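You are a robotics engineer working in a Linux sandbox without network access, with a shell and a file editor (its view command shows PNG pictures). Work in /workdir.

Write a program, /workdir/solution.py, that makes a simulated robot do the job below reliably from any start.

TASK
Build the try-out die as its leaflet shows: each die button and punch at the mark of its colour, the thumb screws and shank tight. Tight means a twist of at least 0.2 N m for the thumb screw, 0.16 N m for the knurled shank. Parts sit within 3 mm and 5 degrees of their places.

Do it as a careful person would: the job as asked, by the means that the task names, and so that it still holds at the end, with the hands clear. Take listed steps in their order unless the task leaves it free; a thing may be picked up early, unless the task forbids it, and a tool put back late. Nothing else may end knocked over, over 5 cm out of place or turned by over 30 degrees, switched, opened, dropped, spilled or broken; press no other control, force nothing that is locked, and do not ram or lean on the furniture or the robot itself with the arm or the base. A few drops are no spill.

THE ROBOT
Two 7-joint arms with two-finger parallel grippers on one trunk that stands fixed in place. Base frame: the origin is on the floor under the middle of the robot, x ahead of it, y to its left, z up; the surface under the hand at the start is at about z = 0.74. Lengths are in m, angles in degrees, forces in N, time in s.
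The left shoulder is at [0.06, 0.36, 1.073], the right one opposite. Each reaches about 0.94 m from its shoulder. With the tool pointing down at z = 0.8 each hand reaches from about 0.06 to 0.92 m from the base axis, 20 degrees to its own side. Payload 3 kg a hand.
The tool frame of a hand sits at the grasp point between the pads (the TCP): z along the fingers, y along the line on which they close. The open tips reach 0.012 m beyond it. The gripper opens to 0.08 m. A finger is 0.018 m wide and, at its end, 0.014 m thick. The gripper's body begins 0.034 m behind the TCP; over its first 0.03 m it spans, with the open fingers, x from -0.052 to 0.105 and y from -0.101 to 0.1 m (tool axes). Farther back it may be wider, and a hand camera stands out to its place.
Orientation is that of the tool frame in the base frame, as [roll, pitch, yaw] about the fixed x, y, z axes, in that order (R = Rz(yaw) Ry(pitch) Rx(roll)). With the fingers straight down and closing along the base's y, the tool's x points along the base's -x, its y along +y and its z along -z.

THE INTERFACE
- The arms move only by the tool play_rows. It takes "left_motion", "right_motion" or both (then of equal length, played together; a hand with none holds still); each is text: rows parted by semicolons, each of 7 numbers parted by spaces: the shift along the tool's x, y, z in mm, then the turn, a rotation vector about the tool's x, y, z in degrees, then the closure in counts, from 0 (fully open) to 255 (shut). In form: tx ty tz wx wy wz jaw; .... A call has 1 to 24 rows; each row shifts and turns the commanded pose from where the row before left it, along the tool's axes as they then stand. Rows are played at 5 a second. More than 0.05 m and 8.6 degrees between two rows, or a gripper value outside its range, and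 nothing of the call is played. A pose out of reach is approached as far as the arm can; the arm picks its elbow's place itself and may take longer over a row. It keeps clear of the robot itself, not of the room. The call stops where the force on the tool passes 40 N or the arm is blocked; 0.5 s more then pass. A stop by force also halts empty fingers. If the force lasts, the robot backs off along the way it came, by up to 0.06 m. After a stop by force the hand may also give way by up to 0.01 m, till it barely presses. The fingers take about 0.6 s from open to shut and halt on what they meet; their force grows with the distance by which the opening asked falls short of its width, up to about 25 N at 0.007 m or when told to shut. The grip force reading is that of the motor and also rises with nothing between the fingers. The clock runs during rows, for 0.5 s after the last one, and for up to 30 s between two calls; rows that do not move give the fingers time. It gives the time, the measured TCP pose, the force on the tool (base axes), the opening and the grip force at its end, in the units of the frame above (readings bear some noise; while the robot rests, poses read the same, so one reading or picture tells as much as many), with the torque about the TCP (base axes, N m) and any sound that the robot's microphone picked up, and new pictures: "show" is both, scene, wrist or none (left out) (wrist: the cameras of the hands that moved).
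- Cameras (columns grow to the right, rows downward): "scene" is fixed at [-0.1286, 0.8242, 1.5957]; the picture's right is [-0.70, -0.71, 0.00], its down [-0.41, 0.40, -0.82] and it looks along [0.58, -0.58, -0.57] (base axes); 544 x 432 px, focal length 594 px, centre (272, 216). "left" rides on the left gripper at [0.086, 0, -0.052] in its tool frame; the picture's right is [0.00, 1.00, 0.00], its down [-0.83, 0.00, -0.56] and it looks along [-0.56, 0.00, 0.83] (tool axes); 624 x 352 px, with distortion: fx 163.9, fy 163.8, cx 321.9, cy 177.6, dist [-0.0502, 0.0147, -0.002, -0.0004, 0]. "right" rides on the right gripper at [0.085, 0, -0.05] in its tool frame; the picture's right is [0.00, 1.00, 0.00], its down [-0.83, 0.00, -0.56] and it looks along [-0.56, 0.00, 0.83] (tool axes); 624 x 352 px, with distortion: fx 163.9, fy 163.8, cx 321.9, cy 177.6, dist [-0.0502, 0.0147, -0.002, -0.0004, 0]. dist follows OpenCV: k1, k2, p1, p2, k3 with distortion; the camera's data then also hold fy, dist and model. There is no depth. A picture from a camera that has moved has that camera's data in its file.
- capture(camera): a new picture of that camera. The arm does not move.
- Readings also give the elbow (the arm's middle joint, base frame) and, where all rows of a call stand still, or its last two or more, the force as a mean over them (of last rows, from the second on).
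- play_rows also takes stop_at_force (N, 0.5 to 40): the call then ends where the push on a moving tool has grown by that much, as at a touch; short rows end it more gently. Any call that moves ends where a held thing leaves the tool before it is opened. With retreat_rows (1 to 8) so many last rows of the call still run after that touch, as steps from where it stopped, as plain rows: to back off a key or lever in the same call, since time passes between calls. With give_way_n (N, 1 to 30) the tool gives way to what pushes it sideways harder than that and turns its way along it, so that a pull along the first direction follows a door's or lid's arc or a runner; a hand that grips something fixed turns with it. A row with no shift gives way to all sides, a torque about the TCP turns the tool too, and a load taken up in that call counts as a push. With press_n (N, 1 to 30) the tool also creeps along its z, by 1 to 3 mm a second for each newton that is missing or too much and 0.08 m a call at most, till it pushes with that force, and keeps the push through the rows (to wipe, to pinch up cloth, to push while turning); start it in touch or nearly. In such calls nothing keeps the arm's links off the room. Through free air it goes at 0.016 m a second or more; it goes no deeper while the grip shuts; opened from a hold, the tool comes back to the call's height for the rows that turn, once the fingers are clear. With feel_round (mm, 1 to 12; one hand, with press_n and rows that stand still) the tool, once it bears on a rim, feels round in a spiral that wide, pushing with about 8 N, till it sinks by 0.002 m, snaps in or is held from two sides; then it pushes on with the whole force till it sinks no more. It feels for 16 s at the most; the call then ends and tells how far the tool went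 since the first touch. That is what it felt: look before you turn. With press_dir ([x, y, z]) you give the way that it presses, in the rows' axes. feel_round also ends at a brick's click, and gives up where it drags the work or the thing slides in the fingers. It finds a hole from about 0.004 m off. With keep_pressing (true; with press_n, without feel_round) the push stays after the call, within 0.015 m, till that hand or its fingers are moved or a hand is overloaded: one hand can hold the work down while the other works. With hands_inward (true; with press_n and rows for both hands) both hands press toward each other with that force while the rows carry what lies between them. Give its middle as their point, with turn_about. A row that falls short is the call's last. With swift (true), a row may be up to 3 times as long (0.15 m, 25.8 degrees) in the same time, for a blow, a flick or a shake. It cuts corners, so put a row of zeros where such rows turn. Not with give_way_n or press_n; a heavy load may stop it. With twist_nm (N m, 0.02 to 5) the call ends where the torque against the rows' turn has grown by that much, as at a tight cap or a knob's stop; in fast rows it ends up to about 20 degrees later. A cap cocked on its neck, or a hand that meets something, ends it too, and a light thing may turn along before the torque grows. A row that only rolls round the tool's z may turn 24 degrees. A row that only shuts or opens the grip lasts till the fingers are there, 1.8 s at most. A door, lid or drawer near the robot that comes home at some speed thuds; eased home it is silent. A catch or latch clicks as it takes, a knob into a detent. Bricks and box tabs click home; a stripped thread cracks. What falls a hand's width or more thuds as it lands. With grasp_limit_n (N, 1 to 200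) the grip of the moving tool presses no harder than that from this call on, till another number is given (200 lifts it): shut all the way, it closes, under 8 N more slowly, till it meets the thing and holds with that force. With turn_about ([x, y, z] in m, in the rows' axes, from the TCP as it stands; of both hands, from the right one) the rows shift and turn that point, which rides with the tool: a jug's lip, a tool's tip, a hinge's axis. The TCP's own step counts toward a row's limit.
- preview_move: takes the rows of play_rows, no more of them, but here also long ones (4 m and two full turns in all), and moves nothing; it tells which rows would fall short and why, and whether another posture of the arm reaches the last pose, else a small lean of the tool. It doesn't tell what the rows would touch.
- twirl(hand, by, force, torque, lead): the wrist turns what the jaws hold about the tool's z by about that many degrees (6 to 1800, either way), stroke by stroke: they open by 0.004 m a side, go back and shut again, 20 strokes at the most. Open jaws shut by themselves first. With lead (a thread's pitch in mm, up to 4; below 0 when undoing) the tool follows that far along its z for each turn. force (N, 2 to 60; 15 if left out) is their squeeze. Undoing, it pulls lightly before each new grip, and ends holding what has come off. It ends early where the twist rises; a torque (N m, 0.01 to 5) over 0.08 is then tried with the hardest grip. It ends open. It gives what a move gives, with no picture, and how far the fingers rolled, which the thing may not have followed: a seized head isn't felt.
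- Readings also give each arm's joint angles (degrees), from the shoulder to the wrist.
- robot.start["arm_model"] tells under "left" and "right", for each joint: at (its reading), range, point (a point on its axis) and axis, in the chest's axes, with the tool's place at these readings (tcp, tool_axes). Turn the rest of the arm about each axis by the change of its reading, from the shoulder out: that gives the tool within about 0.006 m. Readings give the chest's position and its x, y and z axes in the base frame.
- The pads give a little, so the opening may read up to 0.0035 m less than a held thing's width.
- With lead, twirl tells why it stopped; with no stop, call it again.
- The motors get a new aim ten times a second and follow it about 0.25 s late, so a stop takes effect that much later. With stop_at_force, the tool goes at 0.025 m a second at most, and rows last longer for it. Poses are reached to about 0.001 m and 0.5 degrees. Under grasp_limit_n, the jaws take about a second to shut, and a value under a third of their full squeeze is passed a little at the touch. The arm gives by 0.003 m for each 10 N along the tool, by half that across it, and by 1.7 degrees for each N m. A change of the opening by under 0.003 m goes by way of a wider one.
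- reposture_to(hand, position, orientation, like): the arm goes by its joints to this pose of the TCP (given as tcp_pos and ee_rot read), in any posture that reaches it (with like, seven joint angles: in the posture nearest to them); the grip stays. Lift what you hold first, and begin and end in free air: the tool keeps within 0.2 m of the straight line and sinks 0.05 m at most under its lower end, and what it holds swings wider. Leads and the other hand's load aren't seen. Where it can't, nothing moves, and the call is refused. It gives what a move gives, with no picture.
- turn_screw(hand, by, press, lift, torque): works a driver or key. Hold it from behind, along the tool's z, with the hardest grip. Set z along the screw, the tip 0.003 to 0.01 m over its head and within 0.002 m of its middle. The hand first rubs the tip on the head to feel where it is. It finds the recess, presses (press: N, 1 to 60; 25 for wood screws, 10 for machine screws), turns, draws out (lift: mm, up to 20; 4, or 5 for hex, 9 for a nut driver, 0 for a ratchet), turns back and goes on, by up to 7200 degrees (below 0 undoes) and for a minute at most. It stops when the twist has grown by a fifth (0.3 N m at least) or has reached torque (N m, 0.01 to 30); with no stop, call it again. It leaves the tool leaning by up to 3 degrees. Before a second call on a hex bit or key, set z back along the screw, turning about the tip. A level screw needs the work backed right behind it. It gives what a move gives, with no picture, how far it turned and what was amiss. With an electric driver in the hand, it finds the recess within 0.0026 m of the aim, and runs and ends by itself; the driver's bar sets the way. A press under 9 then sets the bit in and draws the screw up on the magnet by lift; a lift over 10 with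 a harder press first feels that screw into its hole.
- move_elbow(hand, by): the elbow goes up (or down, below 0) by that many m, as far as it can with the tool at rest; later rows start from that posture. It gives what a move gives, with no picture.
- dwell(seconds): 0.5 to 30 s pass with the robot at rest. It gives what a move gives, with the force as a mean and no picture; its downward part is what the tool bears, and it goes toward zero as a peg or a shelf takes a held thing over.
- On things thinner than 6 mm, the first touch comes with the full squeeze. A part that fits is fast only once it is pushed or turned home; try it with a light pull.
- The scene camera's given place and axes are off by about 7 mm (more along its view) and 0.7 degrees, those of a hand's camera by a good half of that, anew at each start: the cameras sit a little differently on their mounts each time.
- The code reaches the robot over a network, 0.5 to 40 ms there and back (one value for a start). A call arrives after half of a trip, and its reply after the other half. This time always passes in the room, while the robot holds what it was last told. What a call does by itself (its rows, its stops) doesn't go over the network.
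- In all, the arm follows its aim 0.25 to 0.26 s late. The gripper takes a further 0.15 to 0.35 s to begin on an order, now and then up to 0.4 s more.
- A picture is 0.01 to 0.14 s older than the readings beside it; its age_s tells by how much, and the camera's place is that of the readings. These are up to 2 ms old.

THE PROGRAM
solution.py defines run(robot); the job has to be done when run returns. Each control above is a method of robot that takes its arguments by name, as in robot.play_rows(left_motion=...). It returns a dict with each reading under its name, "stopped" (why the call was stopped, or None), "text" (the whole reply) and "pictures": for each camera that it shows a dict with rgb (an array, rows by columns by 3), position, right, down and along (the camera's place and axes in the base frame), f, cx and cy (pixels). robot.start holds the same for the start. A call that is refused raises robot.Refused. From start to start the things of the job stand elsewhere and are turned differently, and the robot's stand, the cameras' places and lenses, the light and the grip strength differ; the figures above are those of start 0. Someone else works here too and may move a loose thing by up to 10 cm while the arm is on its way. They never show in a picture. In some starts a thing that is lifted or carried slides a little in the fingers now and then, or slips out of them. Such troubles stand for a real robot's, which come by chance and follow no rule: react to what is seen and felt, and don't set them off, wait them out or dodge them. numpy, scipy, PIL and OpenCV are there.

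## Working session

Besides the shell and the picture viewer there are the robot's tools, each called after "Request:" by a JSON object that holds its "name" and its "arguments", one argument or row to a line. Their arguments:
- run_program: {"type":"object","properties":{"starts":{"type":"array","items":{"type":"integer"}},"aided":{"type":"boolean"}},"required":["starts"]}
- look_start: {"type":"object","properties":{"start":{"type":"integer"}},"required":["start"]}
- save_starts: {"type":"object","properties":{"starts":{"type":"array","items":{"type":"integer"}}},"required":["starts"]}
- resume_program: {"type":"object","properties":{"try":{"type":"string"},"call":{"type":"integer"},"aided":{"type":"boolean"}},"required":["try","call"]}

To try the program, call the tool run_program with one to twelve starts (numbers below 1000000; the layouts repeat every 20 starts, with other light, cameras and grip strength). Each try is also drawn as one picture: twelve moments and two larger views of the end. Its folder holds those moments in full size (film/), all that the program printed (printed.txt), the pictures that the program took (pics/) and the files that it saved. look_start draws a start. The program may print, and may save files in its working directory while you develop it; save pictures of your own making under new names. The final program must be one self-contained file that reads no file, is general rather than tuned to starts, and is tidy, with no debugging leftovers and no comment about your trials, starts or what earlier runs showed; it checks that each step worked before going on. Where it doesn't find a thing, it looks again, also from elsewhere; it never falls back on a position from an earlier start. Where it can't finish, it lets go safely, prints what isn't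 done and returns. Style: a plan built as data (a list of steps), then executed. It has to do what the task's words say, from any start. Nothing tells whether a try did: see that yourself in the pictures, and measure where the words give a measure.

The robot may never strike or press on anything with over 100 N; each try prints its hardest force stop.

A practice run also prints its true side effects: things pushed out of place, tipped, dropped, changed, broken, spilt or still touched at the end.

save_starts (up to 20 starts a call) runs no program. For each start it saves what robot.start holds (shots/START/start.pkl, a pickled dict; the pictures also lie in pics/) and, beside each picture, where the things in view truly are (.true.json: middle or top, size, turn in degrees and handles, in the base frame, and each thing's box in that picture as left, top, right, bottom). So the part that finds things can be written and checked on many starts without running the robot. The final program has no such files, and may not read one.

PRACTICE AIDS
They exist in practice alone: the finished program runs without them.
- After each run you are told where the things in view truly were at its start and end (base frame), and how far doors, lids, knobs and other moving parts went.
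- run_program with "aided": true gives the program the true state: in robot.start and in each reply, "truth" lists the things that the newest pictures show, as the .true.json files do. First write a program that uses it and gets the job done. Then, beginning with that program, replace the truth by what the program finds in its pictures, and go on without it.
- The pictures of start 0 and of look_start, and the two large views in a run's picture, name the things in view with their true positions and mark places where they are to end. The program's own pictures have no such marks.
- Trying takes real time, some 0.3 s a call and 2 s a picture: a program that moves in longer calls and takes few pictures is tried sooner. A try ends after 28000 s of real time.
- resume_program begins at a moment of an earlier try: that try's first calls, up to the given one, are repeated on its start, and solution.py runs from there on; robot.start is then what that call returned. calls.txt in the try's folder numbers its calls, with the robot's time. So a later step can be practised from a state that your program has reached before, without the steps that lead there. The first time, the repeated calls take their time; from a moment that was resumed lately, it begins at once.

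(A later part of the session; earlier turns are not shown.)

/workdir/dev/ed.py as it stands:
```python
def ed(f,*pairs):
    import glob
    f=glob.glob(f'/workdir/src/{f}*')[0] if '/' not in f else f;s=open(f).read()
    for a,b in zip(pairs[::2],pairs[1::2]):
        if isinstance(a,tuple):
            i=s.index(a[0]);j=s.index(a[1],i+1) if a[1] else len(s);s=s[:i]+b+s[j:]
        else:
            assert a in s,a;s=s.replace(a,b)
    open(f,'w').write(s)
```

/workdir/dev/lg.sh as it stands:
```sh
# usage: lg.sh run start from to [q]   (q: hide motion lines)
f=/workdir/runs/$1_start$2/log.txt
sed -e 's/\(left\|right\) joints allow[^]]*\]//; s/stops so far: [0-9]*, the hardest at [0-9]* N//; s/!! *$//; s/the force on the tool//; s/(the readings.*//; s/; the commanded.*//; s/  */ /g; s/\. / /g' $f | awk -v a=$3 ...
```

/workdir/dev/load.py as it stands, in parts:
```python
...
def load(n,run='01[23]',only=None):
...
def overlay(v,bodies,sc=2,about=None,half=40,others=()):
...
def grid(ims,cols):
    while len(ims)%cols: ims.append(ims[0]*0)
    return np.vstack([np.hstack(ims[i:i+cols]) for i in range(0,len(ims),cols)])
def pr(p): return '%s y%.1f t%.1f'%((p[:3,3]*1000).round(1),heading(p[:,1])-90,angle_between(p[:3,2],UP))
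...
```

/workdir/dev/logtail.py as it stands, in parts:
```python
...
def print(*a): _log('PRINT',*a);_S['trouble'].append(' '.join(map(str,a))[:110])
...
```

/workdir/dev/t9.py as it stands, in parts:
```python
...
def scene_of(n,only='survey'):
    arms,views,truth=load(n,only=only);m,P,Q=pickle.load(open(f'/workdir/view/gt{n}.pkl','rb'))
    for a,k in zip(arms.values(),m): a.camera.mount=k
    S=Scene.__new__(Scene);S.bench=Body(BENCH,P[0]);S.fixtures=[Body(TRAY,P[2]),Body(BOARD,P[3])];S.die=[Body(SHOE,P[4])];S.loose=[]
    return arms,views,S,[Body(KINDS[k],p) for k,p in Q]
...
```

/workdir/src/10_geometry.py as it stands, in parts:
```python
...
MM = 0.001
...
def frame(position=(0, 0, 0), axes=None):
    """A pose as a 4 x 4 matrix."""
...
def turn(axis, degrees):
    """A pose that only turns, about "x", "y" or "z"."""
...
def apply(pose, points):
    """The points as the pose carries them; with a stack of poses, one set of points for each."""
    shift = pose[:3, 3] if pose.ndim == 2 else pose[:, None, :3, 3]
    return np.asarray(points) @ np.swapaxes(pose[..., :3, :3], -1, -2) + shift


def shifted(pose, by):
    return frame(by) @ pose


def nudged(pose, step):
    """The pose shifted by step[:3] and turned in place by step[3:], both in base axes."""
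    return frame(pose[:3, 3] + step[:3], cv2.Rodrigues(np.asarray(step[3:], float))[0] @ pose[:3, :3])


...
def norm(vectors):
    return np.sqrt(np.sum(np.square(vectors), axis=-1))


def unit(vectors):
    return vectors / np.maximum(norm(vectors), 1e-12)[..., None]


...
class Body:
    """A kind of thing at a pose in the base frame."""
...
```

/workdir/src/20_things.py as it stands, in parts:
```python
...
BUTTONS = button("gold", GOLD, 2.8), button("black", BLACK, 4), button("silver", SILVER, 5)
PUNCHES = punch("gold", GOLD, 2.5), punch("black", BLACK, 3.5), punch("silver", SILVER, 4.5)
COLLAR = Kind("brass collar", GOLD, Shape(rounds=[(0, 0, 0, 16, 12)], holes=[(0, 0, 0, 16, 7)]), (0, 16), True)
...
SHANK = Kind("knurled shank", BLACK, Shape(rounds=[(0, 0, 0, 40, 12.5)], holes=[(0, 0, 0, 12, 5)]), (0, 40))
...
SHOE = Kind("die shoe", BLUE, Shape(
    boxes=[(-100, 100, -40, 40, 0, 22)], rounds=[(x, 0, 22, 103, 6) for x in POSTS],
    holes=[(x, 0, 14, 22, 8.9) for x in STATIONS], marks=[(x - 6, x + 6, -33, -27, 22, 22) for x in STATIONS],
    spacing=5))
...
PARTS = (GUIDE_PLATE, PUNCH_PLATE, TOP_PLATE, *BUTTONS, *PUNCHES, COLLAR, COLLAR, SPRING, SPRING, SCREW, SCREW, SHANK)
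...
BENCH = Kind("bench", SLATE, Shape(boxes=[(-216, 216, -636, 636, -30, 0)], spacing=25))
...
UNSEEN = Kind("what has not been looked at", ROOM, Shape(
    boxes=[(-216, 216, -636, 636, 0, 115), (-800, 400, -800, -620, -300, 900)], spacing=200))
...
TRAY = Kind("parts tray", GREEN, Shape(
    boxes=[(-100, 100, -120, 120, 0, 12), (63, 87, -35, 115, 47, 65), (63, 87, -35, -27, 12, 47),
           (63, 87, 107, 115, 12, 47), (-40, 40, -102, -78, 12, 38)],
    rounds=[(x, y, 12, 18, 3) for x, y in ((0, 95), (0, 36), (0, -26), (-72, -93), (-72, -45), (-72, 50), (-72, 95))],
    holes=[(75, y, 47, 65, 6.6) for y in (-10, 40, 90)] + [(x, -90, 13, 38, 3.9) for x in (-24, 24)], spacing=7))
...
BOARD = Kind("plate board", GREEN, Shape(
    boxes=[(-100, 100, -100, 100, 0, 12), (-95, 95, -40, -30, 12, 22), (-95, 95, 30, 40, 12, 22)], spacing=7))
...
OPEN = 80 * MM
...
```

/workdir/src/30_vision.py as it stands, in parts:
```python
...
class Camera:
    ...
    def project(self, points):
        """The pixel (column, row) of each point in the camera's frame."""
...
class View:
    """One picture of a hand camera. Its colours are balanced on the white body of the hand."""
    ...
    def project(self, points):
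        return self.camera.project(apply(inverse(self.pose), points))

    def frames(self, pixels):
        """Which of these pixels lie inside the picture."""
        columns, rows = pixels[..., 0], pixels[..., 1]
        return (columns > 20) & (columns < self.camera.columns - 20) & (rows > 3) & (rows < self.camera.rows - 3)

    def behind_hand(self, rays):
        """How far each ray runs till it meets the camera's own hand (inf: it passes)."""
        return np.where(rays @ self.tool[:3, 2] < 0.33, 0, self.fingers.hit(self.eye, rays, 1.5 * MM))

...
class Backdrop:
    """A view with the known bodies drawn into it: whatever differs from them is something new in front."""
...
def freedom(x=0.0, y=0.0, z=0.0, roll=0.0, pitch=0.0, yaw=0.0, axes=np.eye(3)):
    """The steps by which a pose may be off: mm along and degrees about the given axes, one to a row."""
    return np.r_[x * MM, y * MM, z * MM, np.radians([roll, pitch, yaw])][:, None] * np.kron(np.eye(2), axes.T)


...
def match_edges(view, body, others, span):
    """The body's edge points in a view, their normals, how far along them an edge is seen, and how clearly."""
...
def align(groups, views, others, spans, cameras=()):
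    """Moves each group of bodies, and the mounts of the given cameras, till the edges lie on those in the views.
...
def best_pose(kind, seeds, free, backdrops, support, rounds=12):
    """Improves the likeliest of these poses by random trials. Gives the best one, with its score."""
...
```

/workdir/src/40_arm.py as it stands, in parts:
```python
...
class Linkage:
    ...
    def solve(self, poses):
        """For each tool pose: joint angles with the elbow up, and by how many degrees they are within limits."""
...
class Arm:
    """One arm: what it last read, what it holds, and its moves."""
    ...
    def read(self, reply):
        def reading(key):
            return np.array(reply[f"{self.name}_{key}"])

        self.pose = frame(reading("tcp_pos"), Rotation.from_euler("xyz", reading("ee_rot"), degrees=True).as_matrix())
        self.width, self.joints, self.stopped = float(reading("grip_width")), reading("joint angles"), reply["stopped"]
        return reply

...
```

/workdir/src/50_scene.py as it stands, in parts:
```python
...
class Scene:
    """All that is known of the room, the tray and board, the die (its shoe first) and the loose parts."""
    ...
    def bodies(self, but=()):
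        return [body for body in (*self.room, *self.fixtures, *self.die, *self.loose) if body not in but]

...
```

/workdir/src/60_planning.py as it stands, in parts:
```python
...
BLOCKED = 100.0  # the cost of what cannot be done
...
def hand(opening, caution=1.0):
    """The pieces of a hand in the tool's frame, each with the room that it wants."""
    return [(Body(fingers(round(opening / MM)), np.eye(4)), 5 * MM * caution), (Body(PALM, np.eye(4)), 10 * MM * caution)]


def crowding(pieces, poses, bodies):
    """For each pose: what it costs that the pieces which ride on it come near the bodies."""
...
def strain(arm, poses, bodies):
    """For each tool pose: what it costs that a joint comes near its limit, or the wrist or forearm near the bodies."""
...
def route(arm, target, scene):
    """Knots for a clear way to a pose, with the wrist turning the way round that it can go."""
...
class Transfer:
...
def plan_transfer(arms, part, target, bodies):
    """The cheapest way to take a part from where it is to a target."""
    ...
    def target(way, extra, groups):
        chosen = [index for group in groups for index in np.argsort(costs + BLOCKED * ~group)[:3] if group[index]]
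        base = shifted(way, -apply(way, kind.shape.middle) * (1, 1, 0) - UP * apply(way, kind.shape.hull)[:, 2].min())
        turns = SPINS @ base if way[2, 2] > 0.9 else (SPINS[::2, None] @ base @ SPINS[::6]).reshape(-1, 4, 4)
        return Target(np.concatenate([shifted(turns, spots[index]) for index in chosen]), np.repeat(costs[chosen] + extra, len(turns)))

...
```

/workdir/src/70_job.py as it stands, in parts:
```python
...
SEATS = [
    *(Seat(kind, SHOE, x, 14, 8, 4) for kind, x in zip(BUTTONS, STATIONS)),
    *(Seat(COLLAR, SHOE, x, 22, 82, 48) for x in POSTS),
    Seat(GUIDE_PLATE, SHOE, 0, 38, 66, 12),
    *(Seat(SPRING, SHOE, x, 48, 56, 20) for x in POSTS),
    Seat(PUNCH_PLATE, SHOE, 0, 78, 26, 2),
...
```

```bash
cd /workdir; tail -12 runs/014_start32/printed.txt | cut -c1-400; cat /tmp/tra.txt; cat > dev/rl.py <<'E'
exec(open('/workdir/dev/load.py').read())
KINDS={k.name:k for k in (*PARTS,SHOE,TRAY,BOARD,BENCH,UNSEEN)}
class Run:
    def __init__(s,run,n):
        f=open(f'/workdir/runs/{int(run):03d}_start{n}/views.pkl','rb');s.start=pickle.load(f);s.D=[];s.X=[]
        try:
            while 1:
                d=pickle.load(f);(s.D if 'pic' in d else s.X).append(d)
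        except Exception: pass
        s.arms={k:Arm(s,k) for k in('left','right')}
    def view(s,i):
        d=s.D[i];p=dict(d['pic']);p['rgb']=cv2.imdecode(p['rgb'],1);c=s.arms[d['arm']].camera;c.mount=[e for e in s.D if e['arm']==d['arm']][-1]['mount']
        v=View(p,c,d['tool'],d['width']);v.d=d;return v
    def scene(s,d):
        if not isinstance(d,dict): d=s.D[d]
        sc=Scene.__new__(Scene);g=[[Body(KINDS[n],p.copy()) for n,p in x] for x in d['scene']];sc.bench=g[0][0];sc.fixtures,sc.die,sc.loose=g[1:];return sc
    def arm(s,d):
        if not isinstance(d,dict): d=s.D[d]
        a=s.arms[d['arm']];a.pose,a.joints,a.width=d['tool'],d['joints'],d['width'];a.opening=d.get('opening',d['width']);a.load=d['load'] and Body(KINDS[d['load'][0]],d['load'][1]);return a
E
cat > /tmp/a.py <<'E'
exec(open('/workdir/dev/rl.py').read())
R=Run(14,20)
for t in R.D[31]['truth']: print(t)
cv2.imwrite('view/a.png',grid([overlay(R.view(i),R.scene(i).die[:1],1) for i in (16,23,24,25,31,32)],2))
E
OMP_NUM_THREADS=1 python /tmp/a.py | cut -c1-250 | head -5
```

```text
cpu 201 8 ['Not done: fit the black die button; fit the silver die button; fit the brass collar; fit the brass collar; fit']
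19908 0.204 82 94 94 84 63 81 94 89 92 82 72 end 91.3
35936 0.191 77 94 94 82 77 76 90 92 90 78 74 end 93.1
48491 0.158 82 95 95 85 85 87 93 93 93 79 76 end 94.2
{'name': 'die shoe', 'centre': [0.576, -0.043, 0.792], 'size': [0.2, 0.08, 0.104], 'yaw': 94.0, 'tilt': 0, 'foot_top_z': [0.74, 0.844]}
{'name': 'gold die button', 'centre': [0.586, -0.063, 0.79], 'size': [0.016, 0.016, 0.02], 'yaw': 107.0, 'tilt': 0, 'foot_top_z': [0.78, 0.8]}
{'name': 'gold punch', 'centre': [0.773, 0.246, 0.769], 'size': [0.015, 0.015, 0.059], 'yaw': -100.0, 'tilt': 0, 'foot_top_z': [0.74, 0.799]}
{'name': 'black die button', 'centre': [0.57, 0.338, 0.762], 'size': [0.016, 0.016, 0.02], 'yaw': -105.0, 'tilt': 0, 'foot_top_z': [0.752, 0.772]}
{'name': 'black punch', 'centre': [0.779, 0.194, 0.769], 'size': [0.015, 0.015, 0.059], 'yaw': -143.0, 'tilt': 0, 'foot_top_z': [0.74, 0.799]}
```

View /workdir/view/a.png

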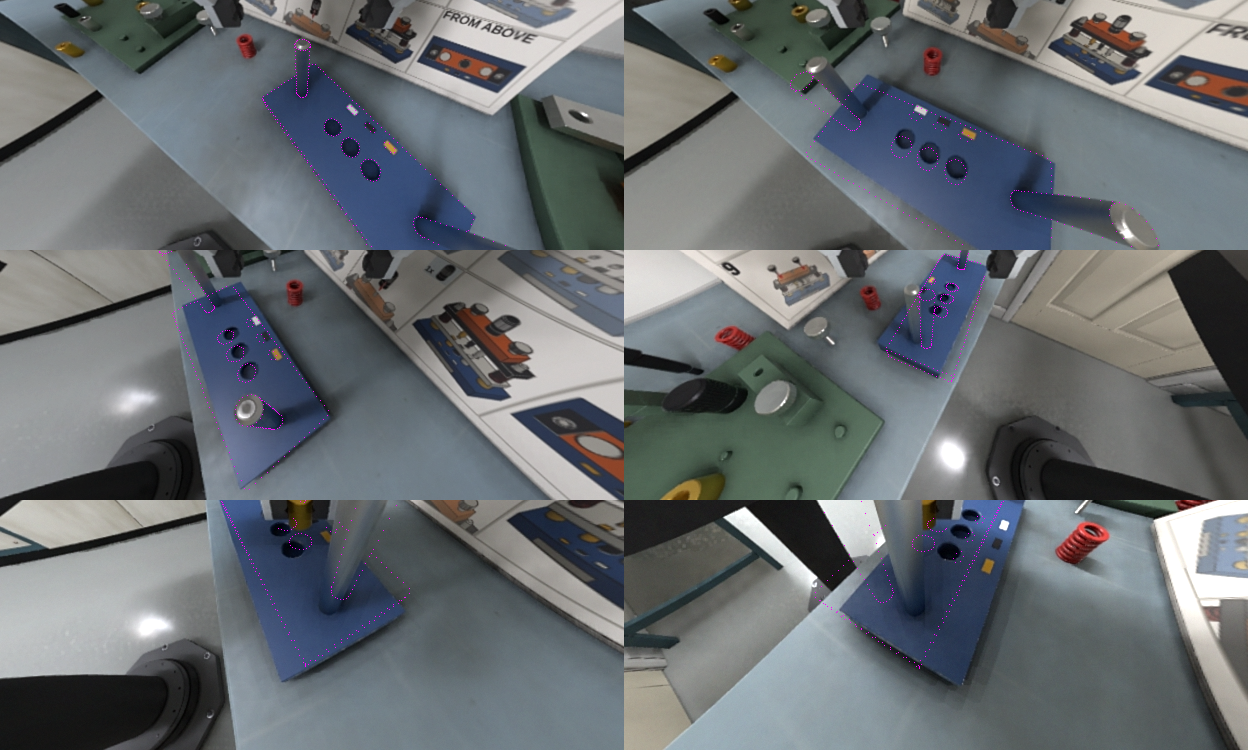

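```bash
cd /workdir; cat /tmp/tra.txt; ps aux | grep 'dev/' | cut -c1-200; free -m; cat dev/export.py; cat dev/t9.py; cat dev/p1.py
```

```text
19908 0.204 82 94 94 84 63 81 94 89 92 82 72 end 91.3
35936 0.191 77 94 94 82 77 76 90 92 90 78 74 end 93.1
48491 0.158 82 95 95 85 85 87 93 93 93 79 76 end 94.2
67101 0.133 89 96 96 84 89 88 94 93 93 88 80 end 95.4
agent      486  0.0  0.1   6032  5048 ?        Ss   12:49   0:00 bash /dev/fd/3
agent     3491  0.0  0.0   6032  3260 ?        S    14:49   0:00 bash /dev/fd/3
agent     3492  0.0  0.0   5772  2772 ?        S    14:49   0:00 bash /dev/fd/3
agent     3497  0.0  0.0   4320  2588 ?        S    14:49   0:00 grep dev/
               total        used        free      shared  buff/cache   available
Mem:            3984         262        3807          13          78        3722
Swap:              0           0           0
import pickle,sys,numpy as np,zlib,base64,textwrap
W,b=pickle.load(open(sys.argv[1],'rb'));v=np.concatenate([x.ravel() for p in zip(W,b) for x in p]);q=np.rint(np.arcsinh(v*10)*20);assert abs(q).max()<128
t=base64.b64encode(zlib.compress(q.astype('int8').tobytes(),9)).decode();L=[t[i:i+120] for i in range(0,len(t),120)]
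open('/workdir/src/90_network.py','w').write('\n\n# ------------------------------------------------------------------ the weights of network(), packed\n\nNETWORK = """\n'+'\n'.join(L)+'\n"""\n');print(len(v),len(L),v.std())
exec(open('/workdir/dev/load.py').read())
KINDS={k.name:k for k in PARTS+(SHOE,)}
def scene_of(n,only='survey'):
    arms,views,truth=load(n,only=only);m,P,Q=pickle.load(open(f'/workdir/view/gt{n}.pkl','rb'))
    for a,k in zip(arms.values(),m): a.camera.mount=k
    S=Scene.__new__(Scene);S.bench=Body(BENCH,P[0]);S.fixtures=[Body(TRAY,P[2]),Body(BOARD,P[3])];S.die=[Body(SHOE,P[4])];S.loose=[]
    return arms,views,S,[Body(KINDS[k],p) for k,p in Q]
def report(found,G,tol=2):
    out=[];used=set()
    for t in G:
        c=[b for b in found if b.kind is t.kind];b=min(c,key=lambda b:norm(b.middle-t.middle)) if c else None
        if b is None or norm(b.middle-t.middle)>.03: out.append(f"MISS {t.kind.name} {(t.middle/MM).round()} T{t.tilt:.0f}");continue
        used.add(id(b));e=(b.middle-t.middle)/MM;dt=angle_between(b.pose[:3,2],t.pose[:3,2])
        if b.kind.ends_alike: dt=min(dt,180-dt)
        if norm(e)>tol or dt>4*tol: out.append(f"{t.kind.name} e{e.round(1)} dT{dt:.0f} T{t.tilt:.0f} q{b.likeness:.2f}")
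    out+=[f"extra {b.kind.name} {(b.middle/MM).round()} T{b.tilt:.0f} q{b.likeness:.2f}" for b in found if id(b) not in used]
    return '; '.join(out)
if __name__=='__main__':
  for n in map(int,sys.argv[1:]):
    arms,views,S,G=scene_of(n);t0=time.time();S.find_parts(views)
    print(n,'%.0fs minq %.2f'%(time.time()-t0,min(b.likeness for b in S.loose)),report(S.loose,G),flush=True)
exec(open('/workdir/dev/t9.py').read().split("if __name__")[0])
def lean(p): return angle_between(p[:3,2],-UP)
for n in map(int,sys.argv[1:]):
    arms,views,S,G=scene_of(n,'none');S.loose=G;arms=list(arms.values());shoe=S.die[0];o=[];t0=time.time()
    for k in range(4):
        d=plan_drag(arms,S)
        if not d: break
        post,sh=d
        for _ in range(10):
            lever,top=shoe.pose[:3,:3]@post,apply(shoe.pose,post);shoe.pose=frame(top+sh/10)@turn('z',np.degrees(np.cross(lever,sh/10)[2]/(lever@lever+.01)))@frame(-top)@shoe.pose
        o.append((sh[:2]/MM).round())
    print(n,'drags',*o,pr(shoe.pose),'%.0fs'%(time.time()-t0));o=[]
    for seat in SEATS+[SHANK_SEAT]:
        part=min((p for p in S.loose if p.kind is seat.kind),key=lambda p:norm(p.middle-shoe.middle));t0=time.time();B=S.bodies(but=[part]);T=plan_transfer(arms,part,seat.target(S),B)
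        def desc(T):
            if T.cost>=BLOCKED: return 'BLOCKED'
            c,g,f=plan_release(T.arm,T.hold,T.width,T.target,B);return f"{T.arm.name[0]}{T.cost:.1f}({c:.1f}) L{lean(T.grasp):.0f}/{lean(g@inverse(T.hold)):.0f} f{f/MM:.0f}"+(' side' if len(T.shifts)>1 else '')
        s=''.join(w[0] for w in seat.kind.name.split())+(' T%.0f'%part.tilt if part.tilt>5 else '')+' '+desc(T)
        if T.cost>12:
            for tg in resting_places(part,S): s+=' > '+desc(plan_transfer(arms,part,tg,B))
        if T.cost>4 or time.time()-t0>6: o.append(s+' %.0fs'%(time.time()-t0))
        S.loose.remove(part);part.pose=seat.pose(S);S.die.append(part)
    print('   '+' | '.join(o),flush=True)
```

```bash
cd /workdir; python dev/export.py data/a.net; cp data/a.net data/a1.net; export OMP_NUM_THREADS=1; (python dev/t9.py 0 1 2 3 4 5 6 7 8 9 > /tmp/t9a.txt 2>&1 &) ; python dev/t9.py 10 11 12 13 14 15 16 17 18 19 > /tmp/t9b.txt 2>&1; sleep 15; cat /tmp/t9a.txt /tmp/t9b.txt | cut -c1-420
```

```text
14589 138 0.27523407
0 16s minq 0.45 
1 15s minq 0.44 MISS silver punch [771. 300. 769.] T0; brass collar e[-0.1 -0.3 -2. ] dT82 T90 q0.44; punch plate e[-6.9 -0.5  0.5] dT3 T0 q0.88; knurled shank e[-1.9 -6.2 -7.9] dT17 T0 q0.87; extra silver punch [607. 521. 763.] T45 q0.64
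2 17s minq 0.51 MISS silver punch [771. 239. 769.] T0; thumb screw e[-1.  13.7 -7.1] dT77 T0 q0.73; knurled shank e[ -1.8  -7.3 -10. ] dT10 T0 q0.92; extra silver punch [613. 418. 769.] T29 q0.55
3 17s minq 0.38 MISS silver punch [ 741. -280.  769.] T0; extra silver punch [ 601. -506.  783.] T29 q0.38
4 17s minq 0.38 punch plate e[-3.4  0.3  1.2] dT0 T0 q0.77
5 15s minq 0.29 
6 18s minq 0.35 gold die button e[1.6 0.  1.1] dT87 T90 q0.47; gold punch e[-2.  15.4  2.5] dT176 T87 q0.35
7 18s minq 0.36 
8 17s minq 0.40 punch plate e[-3.1  0.4  2.6] dT3 T0 q0.88
9 17s minq 0.40 black punch e[ 1.4 -1.7 -0.1] dT5 T0 q0.71; MISS silver punch [798. 379. 769.] T0; brass collar e[-0.3  0.3 -1.7] dT80 T90 q0.51; guide plate e[-1.5 -0.6  1.2] dT1 T0 q0.92; extra silver punch [683. 564. 769.] T33 q0.40
10 16s minq 0.48 MISS silver punch [730. 228. 783.] T0; thumb screw e[ 0.5  8.8 -4.7] dT60 T0 q0.68; extra silver punch [607. 418. 767.] T36 q0.48
11 18s minq 0.49 MISS black punch [711.  67. 781.] T0; MISS silver die button [580. 164. 762.] T0; MISS thumb screw [631.  48. 775.] T0; MISS knurled shank [544. 122. 760.] T0; extra silver die button [632. 428. 753.] T58 q0.49; extra black punch [702. 114. 759.] T80 q0.86; extra thumb screw [664. 420. 761.] T23 q0.77; extra knurled shank [681. 114. 771.] T0 q0.85
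12 15s minq 0.37 
13 17s minq 0.51 MISS black die button [607. 430. 748.] T89; MISS silver punch [793. 420. 769.] T0
14 17s minq 0.46 silver punch e[3.3 0.2 0.6] dT7 T0 q0.46
15 16s minq 0.44 punch plate e[-6.   0.3  1.1] dT3 T0 q0.89
16 16s minq 0.55 MISS silver punch [701. 334. 781.] T0; punch plate e[-6.1  0.4  1.1] dT3 T0 q0.92
17 17s minq 0.50 punch plate e[-6.   0.3  1.3] dT0 T0 q0.90
18 18s minq 0.61 MISS thumb screw [631. 248. 775.] T0; knurled shank e[ -3.2 -11.2 -11.1] dT42 T0 q0.79; extra thumb screw [724. 620. 761.] T33 q0.66
19 19s minq 0.45 MISS silver punch [697. 233. 781.] T0; extra silver punch [703. 429. 748.] T81 q0.45
```

```bash
cd /workdir; cat >> dev/load.py <<'E'
PAL=np.array([(90,90,90),(140,120,100),(60,120,60),(160,60,20),(190,190,150),(60,20,60),(0,100,255),(0,200,230),(0,0,200),(0,0,0),(255,255,255)]+[(255,0,255)]*5,'uint8')
def seg(v,sc=2,about=None,half=40):
    im=(v.colours.astype('f').T@PAL[:11]).reshape(352,624,3).astype('uint8');im=cv2.resize(im,None,fx=sc,fy=sc,interpolation=cv2.INTER_NEAREST)
    if about is not None:
        u=np.clip(v.project(about),half,(624-half,352-half)).astype(int);im=im[(u[1]-half)*sc:(u[1]+half)*sc,(u[0]-half)*sc:(u[0]+half)*sc]
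    else: im=im[:250*sc]
    return im[::-1,::-1]
def strip(views,p,n=7,half=30,sc=3,bodies=()):
    vs=sorted([v for v in views if v.frames(v.project(p)) and v.behind_hand(unit(p-v.eye)[None])[0]>1],key=lambda v:norm(v.eye-p))[:n]
    a=[overlay(v,bodies,sc,p,half) for v in vs];b=[seg(v,sc,p,half) for v in vs];z=[np.zeros((2*half*sc,2*half*sc,3),'uint8')]*(n-len(a));return a+z+b+z
E
cat > /tmp/a.py <<'E'
exec(open('/workdir/dev/t9.py').read().split("if __name__")[0])
ims=[]
for n,ps in ((1,[(771,300,769),(607,521,763)]),(19,[(697,233,781)]),(18,[(631,248,775)])):
    arms,views,S,G=scene_of(n)
    for p in ps: ims+=strip(views,np.array(p)*MM,8,25)
cv2.imwrite('view/a.png',grid(ims,8))
E
OMP_NUM_THREADS=1 python /tmp/a.py
```

```text
(no output)
```

View /workdir/view/a.png

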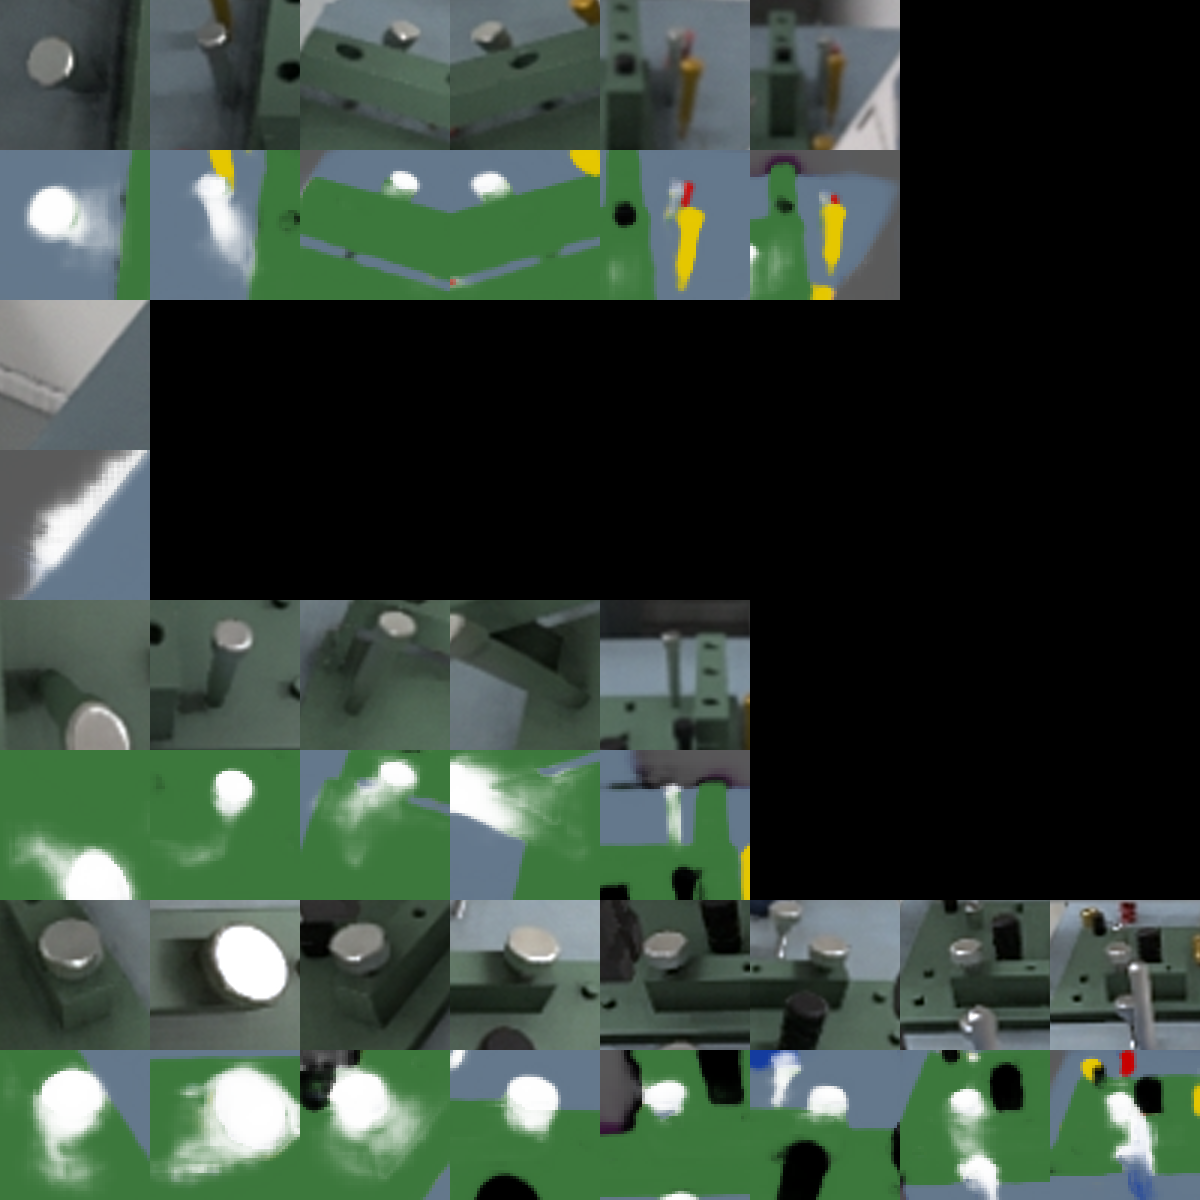

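```bash
cd /workdir; cat > /tmp/a.py <<'E'
exec(open('/workdir/dev/t9.py').read().split("if __name__")[0])
ims=[]
for n,ks in ((1,[SHANK,COLLAR]),(18,[SHANK]),(6,[PUNCHES[0]])):
    arms,views,S,G=scene_of(n)
    for k in ks:
        b=max([g for g in G if g.kind is k],key=lambda g:g.tilt);print(n,k.name,pr(b.pose));ims+=strip(views,b.middle,8,25,3,[b])
cv2.imwrite('view/a.png',grid(ims,8))
E
OMP_NUM_THREADS=1 python /tmp/a.py
```

```text
1 knurled shank [654.9 208.1 751.8] y-90.0 t0.0
1 brass collar [758.  181.1 752. ] y-92.2 t90.1
18 knurled shank [654.9 308.3 752. ] y0.0 t0.0
6 gold punch [788.2 282.9 744.5] y-121.9 t86.6
```

View /workdir/view/a.png

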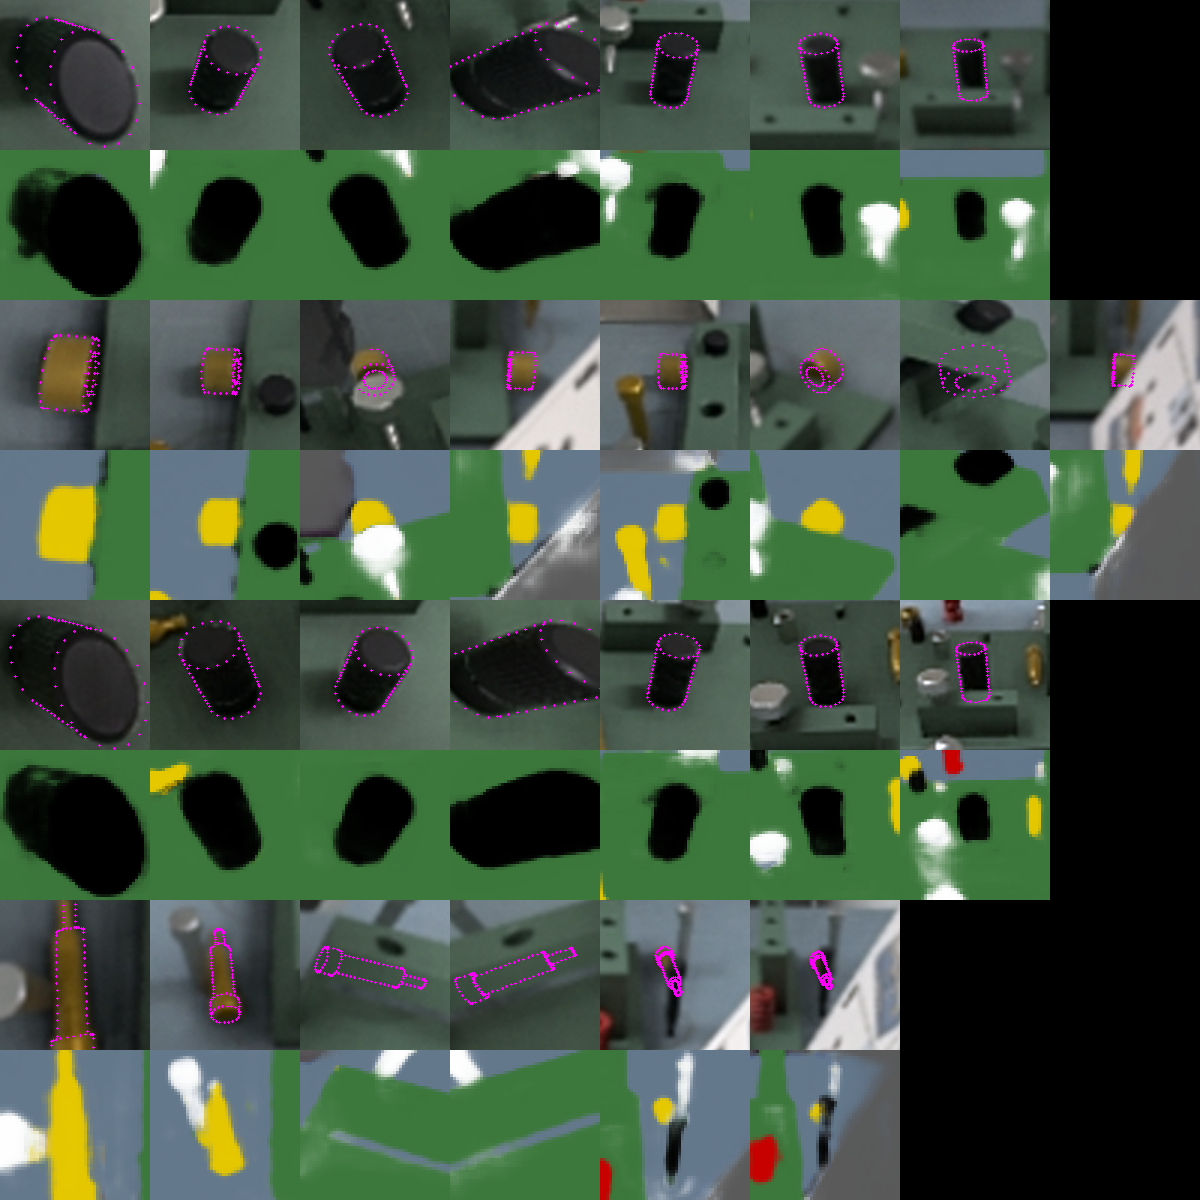

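```bash
cd /workdir; export OMP_NUM_THREADS=1; PYTHONPATH=dev python - <<'E'
from ed import ed
ed('30','def coverage(kind','''def agreement(bodies, views, others):
    """The share of the bodies' edges that lie on edges in the views."""
    offsets, clarity = np.hstack([match_edges(view, body, [*others, *bodies], 2)[2:] for view in views for body in bodies])
    return np.sum(clarity * np.exp(-offsets ** 2)) / (len(offsets) + 10)


def coverage(kind''')
E
cat > /tmp/a.py <<'E'
exec(open('/workdir/dev/rl.py').read())
r=np.random.default_rng(0)
for n in (20,32):
  R=Run(14,n)
  for i,d in enumerate(R.D[:60]):
    t=[t for t in d['truth'] if t['name']=='die shoe']
    if i<16 or not t or norm(d['tool'][:3,3]-t[0]['centre'])>.13: continue
    S=R.scene(i);v=R.view(i);sh=S.die[0];O=S.bodies(but=S.die)+([Body(KINDS[d['load'][0]],d['tool']@d['load'][1])] if d['load'] else [])
    sh.pose=frame((*t[0]['centre'][:2],.74))@turn('z',t[0]['yaw']);align([([sh],freedom(3,3,yaw=2))],[v],O,(5,4,3,2,1.5));P=sh.pose;a0=agreement([sh],[v],O);out=[];t0=time.time()
    bd=[Backdrop(v,O)]
    for k in range(8):
        P0=nudged(P,r.normal(size=6)@freedom(6,6,yaw=4));row=''
        for mode in range(3):
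            sh.pose=P0
            if mode==2: sh.pose=best_pose(SHOE,P0[None],freedom(8,8,yaw=5),bd,[],14)[0]
            align([([sh],freedom(6,6,yaw=4))],[v],O,(5,4,3,2,1.5) if mode==0 else np.geomspace(24 if mode==1 else 10,1.5,12));e=norm(apply(sh.pose,SHOE.shape.hull)-apply(P,SHOE.shape.hull)).max()/MM
            row+='.' if e<1 else 'abc'[mode]+'%.0f'%(100*agreement([sh],[v],O))
        out.append(row)
    print(n,i,'%.2f'%a0,((apply(P,SHOE.shape.middle)-t[0]['centre'])/MM)[:2].round(1),*out,'%.1f'%(time.time()-t0),flush=True)
E
python /tmp/a.py
```

```text
20 16 0.68 [ 0.3 -0.2] ... a24.. a16.. a35.. a36.. a19.. a24.. a19b26. 0.9
20 17 0.69 [0.  0.1] a16b35. a19.. a21.. a17.. a23.. a22.. a20b32. a20.. 0.9
20 18 0.67 [-0.1  0.5] a37.. a38.. a19.. a25.. a22.. a21.. a19.. a18b24. 0.9
20 19 0.74 [ 0.1 -0. ] a65.. a38.. ... a33.. a24.. ... a40.. a32.. 0.9
20 20 0.74 [0.3 0.4] a29b39. a23.. a19.. a17b29. a27b20. a18.. a21b34. a18b58. 0.9
20 21 0.77 [0.2 0.2] a27.. a38b40. a21.. a19b38. a42.. a25.. ... a40.. 0.9
20 22 0.69 [0.5 1. ] a31.. a27.. a33.. ... a29.. a23.. a44.. a40.. 1.0
20 23 0.70 [-0.5 -0.2] a31.. a20.. a21.. a24b35. a15b27. a37.. a23b36. a22.. 1.0
20 24 0.77 [-1.   0.2] a20.. a35.. a21.. a19b39c40 a24b22. a42.. a17.. a29b29. 0.9
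20 25 0.77 [-0.  -0.4] a38.. a31b55. a22.. a54.. a26.. a35.. a40.. a41.. 1.0
20 26 0.75 [ 0.6 -0.3] a27.. a55.. ... a22.. a40.. a35.. a21.. a53.. 0.9
20 27 0.74 [-0.2 -0.1] a29.. a30.. a28.. ... a24.. a29.. ... a29.. 1.0
20 31 0.69 [0.2 0.2] a26.c24 ..c25 a23b24c26 a38.c26 a21.c36 a40.c35 a22.c22 a25.c38 1.0
20 32 0.67 [ 0.3 -0.2] a21b28c21 a27.c22 a30b29c22 a30b28c21 a28.c28 a30b46c26 a23.c21 a39.c27 1.0
32 16 0.76 [0.1 0.2] a36.. ... a53.. a25.. a31.. a21.. ... a23.. 1.0
32 17 0.66 [-0.6  0.1] a36.. a12.. a41.. a19b28. a16.. a20.. a18b27. ... 0.9
32 18 0.64 [-0.4  0.2] a26.. a18b29. a15.. a32.. a33.. a20.. a49.. a36.. 0.9
32 24 0.65 [-0.  -0.7] a23.. a50.c28 ... a43.. a25.. a38.. ... a31.. 0.9
32 25 0.75 [-0.1 -0.6] a57.c33 ..c34 a53.c27 ..c33 a33.c34 a22.c32 a21b36c28 a24.c32 0.9
32 26 0.58 [ 0.4 -0.4] a55.. a33.. a42.. a26.. a28.. a24.c31 a22b25. a32.. 0.9
32 34 0.63 [-0.4 -0.8] a22b28c40 a27.c40 a20.c40 a28b30c40 a39b40c39 a23b36c40 a37b39c39 ..c40 0.9
32 35 0.73 [-0.1 -0.3] a64.c38 a30b35c38 a30b38c38 a29.c32 a36.c35 a26b31c44 a28b28c32 a30b29c42 0.9
32 36 0.58 [ 0.4 -0.5] a25.. a27b55. ... a21b23. a47.. a21.. a25.. a48.. 0.9
32 37 0.70 [-0.7 -0.2] a20b34. a26b31. a22b27c36 a24.. a31b34. a21.. a31.. a15b32. 1.0
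32 38 0.72 [-0.8 -0.2] a19b26. a35.. a20b27. a23.. a35.. a34.. a21b31. a22.. 1.0
32 48 0.73 [-0.5 -0.1] a24.. a31.. ... a25.. a27.. a22.. a25.. a22b29. 1.0
```

```bash
cd /workdir; export OMP_NUM_THREADS=1; sh dev/lg.sh 014 32 120 150 | cut -c1-150; cat > /tmp/a.py <<'E'
exec(open('/workdir/dev/rl.py').read())
for n,T in ((32,129.4),(35,128.3)):
    R=Run(14,n);i=[k for k,d in enumerate(R.D) if abs(d['t']-T)<.2][0];S=R.scene(i+1);a=R.arm(i);part=[p for p in S.loose if p.kind is BUTTONS[0]][0]
    Tr=plan_transfer([R.arms['left']],part,SEATS[0].target(S),S.bodies(but=[part]));tg=shifted(Tr.grasp,Tr.shifts[-1]);a=Tr.arm
    print(pr(tg),a.opening,[(b.kind.name,c) for b in S.bodies() if (c:=crowding(hand(OPEN,2.5),tg[None],[b])[0].round(1))],strain(a,tg[None],S.bodies()))
E
python /tmp/a.py
```

```text
 120.4  view 18
 120.4 find_die die shoe [584.1 -52.1 740 ] y-64.6 t0.0 err [ 1.1 0.9 -0.5] trueT 0 (0.2s)
 120.4 plan_drag None (0.5s)
 125.2  play_ l 16 [604.7 225.6 798.4] F [0.0, 0.2, -0.1] w 80.0 [ -0 30 13 124 -14 27 53.] 
 126.2  view 19
 128.4  play_ l 7 [595.3 140 800.1] F [0.5, -0.2, -0.1] w 80.0 [ 8 32 14 120 -14 30 62.] 
 129.4  view 20
 129.4 find_parts missing [] (4.7s)
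 129.4 plan_transfer gold die button [543.7 191.5 740.8] y0.6 t0.0 err [-0.3 0.5 0.8] trueT 0 left cost 3.8 lean 10 hold [-2.8 0 24.3] y180.0 t170.0 o
 129.4 take gold die button
 129.4 PRINT fit the gold die button: the left hand finds no clear way
 129.4 recover
 146.1  play_ l 10 [596.6 140.8 869.4] F [0.0, 0.0, -0.1] w 80.0 [ 6 23 16 121 -10 37 59.] 
 148.0  play_ r 5 [ 360.3 -396.6 1093.5] F [-0.3, 0.1, 0.3] w 80.1 [ -6 -47 -1 156 -1 71 -6.] 
 148.9  play_ r 1 [ 360.3 -395.7 1073.6] F [0.6, 0.8, 0.5] w 80.1 [ -6 -46 -1 159 -1 68 -6.] 
[542.2 191.5 795.1] y-179.4 t170.0 0.08 [] [0.]
[534.3 300.8 791.1] y2.7 t170.0 0.0798 [] [0.]
```

```bash
cd /workdir; export OMP_NUM_THREADS=1; cat >> /tmp/a.py <<'E'
    print(a.joints,a.linkage.solve([tg]),a.linkage.solve([a.pose]),a.linkage.low,a.linkage.high)
    ot=trouble_at
    def trouble_at(arm,pieces,poses,bodies):
        r=ot(arm,pieces,poses,bodies)
        if r.max()>=BLOCKED: k=np.flatnonzero(r>=BLOCKED);print(len(poses),k,crowding(pieces,poses[k[:1]],bodies),arm.linkage.solve(poses[k[:1]]))
        return r
    try: route(a,tg,S)
    except Trouble as e: print(e)
    trouble_at=ot
E
python /tmp/a.py 2>&1 | cut -c1-250 | head -16
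```

```text
[542.2 191.5 795.1] y-179.4 t170.0 0.08 [] [0.]
[  8.1  31.6  13.5 120.  -14.2  29.9  61.7] (array([[  23.23,   23.63,   -4.68,  139.67,  -11.45,    7.5 , -149.05]]), array([34.33])) (array([[ 22.2 ,  30.64,   0.15, 120.33,  -0.31,  28.97,  52.21]]), array([53.67])) [-164.  -99. -164.    6. -164. 
28 [0 1 2 3 4] [104.57] (array([[ 22.2 ,  30.2 ,   0.04, 121.33,  -0.86,  28.07,  41.83]]), array([52.67]))
28 [0 1 2 3 4] [104.64] (array([[ 22.2 ,  30.16,   0.04, 121.36,  -0.86,  28.09,  41.7 ]]), array([52.64]))
30 [0 1 2] [106.64] (array([[ 22.98,  28.47,   0.17, 124.45,  -0.35,  27.02,  53.04]]), array([49.55]))
30 [0 1 2] [106.64] (array([[ 22.98,  28.47,   0.17, 124.45,  -0.35,  27.02,  53.04]]), array([49.55]))
31 [0 1 2] [106.48] (array([[ 22.96,  28.52,   0.17, 124.36,  -0.35,  27.06,  53.02]]), array([49.64]))
31 [0 1 2] [106.48] (array([[ 22.96,  28.52,   0.17, 124.36,  -0.35,  27.06,  53.02]]), array([49.64]))
33 [0 1 2] [106.57] (array([[ 22.85,  27.21,   0.14, 123.95,  -0.3 ,  28.77,  52.83]]), array([50.05]))
33 [0 1 2] [106.57] (array([[ 22.85,  27.21,   0.14, 123.95,  -0.3 ,  28.77,  52.83]]), array([50.05]))
32 [0 2 3 4 5] [102.86] (array([[ 22.24,  27.97,   0.12, 120.84,  -0.26,  31.13,  52.16]]), array([53.16]))
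37 [0 1] [106.99] (array([[ 22.65,  27.18,   0.13, 123.02,  -0.28,  29.75,  52.61]]), array([50.98]))
37 [0 1] [106.99] (array([[ 22.65,  27.18,   0.13, 123.02,  -0.28,  29.75,  52.61]]), array([50.98]))
36 [0] [102.86] (array([[ 22.24,  27.96,   0.12, 120.84,  -0.26,  31.14,  52.16]]), array([53.16]))
42 [0 1] [105.77] (array([[ 22.52,  27.32,   0.12, 122.32,  -0.27,  30.3 ,  52.46]]), array([51.68]))
42 [0 1] [105.77] (array([[ 22.52,  27.32,   0.12, 122.32,  -0.27,  30.3 ,  52.46]]), array([51.68]))
```

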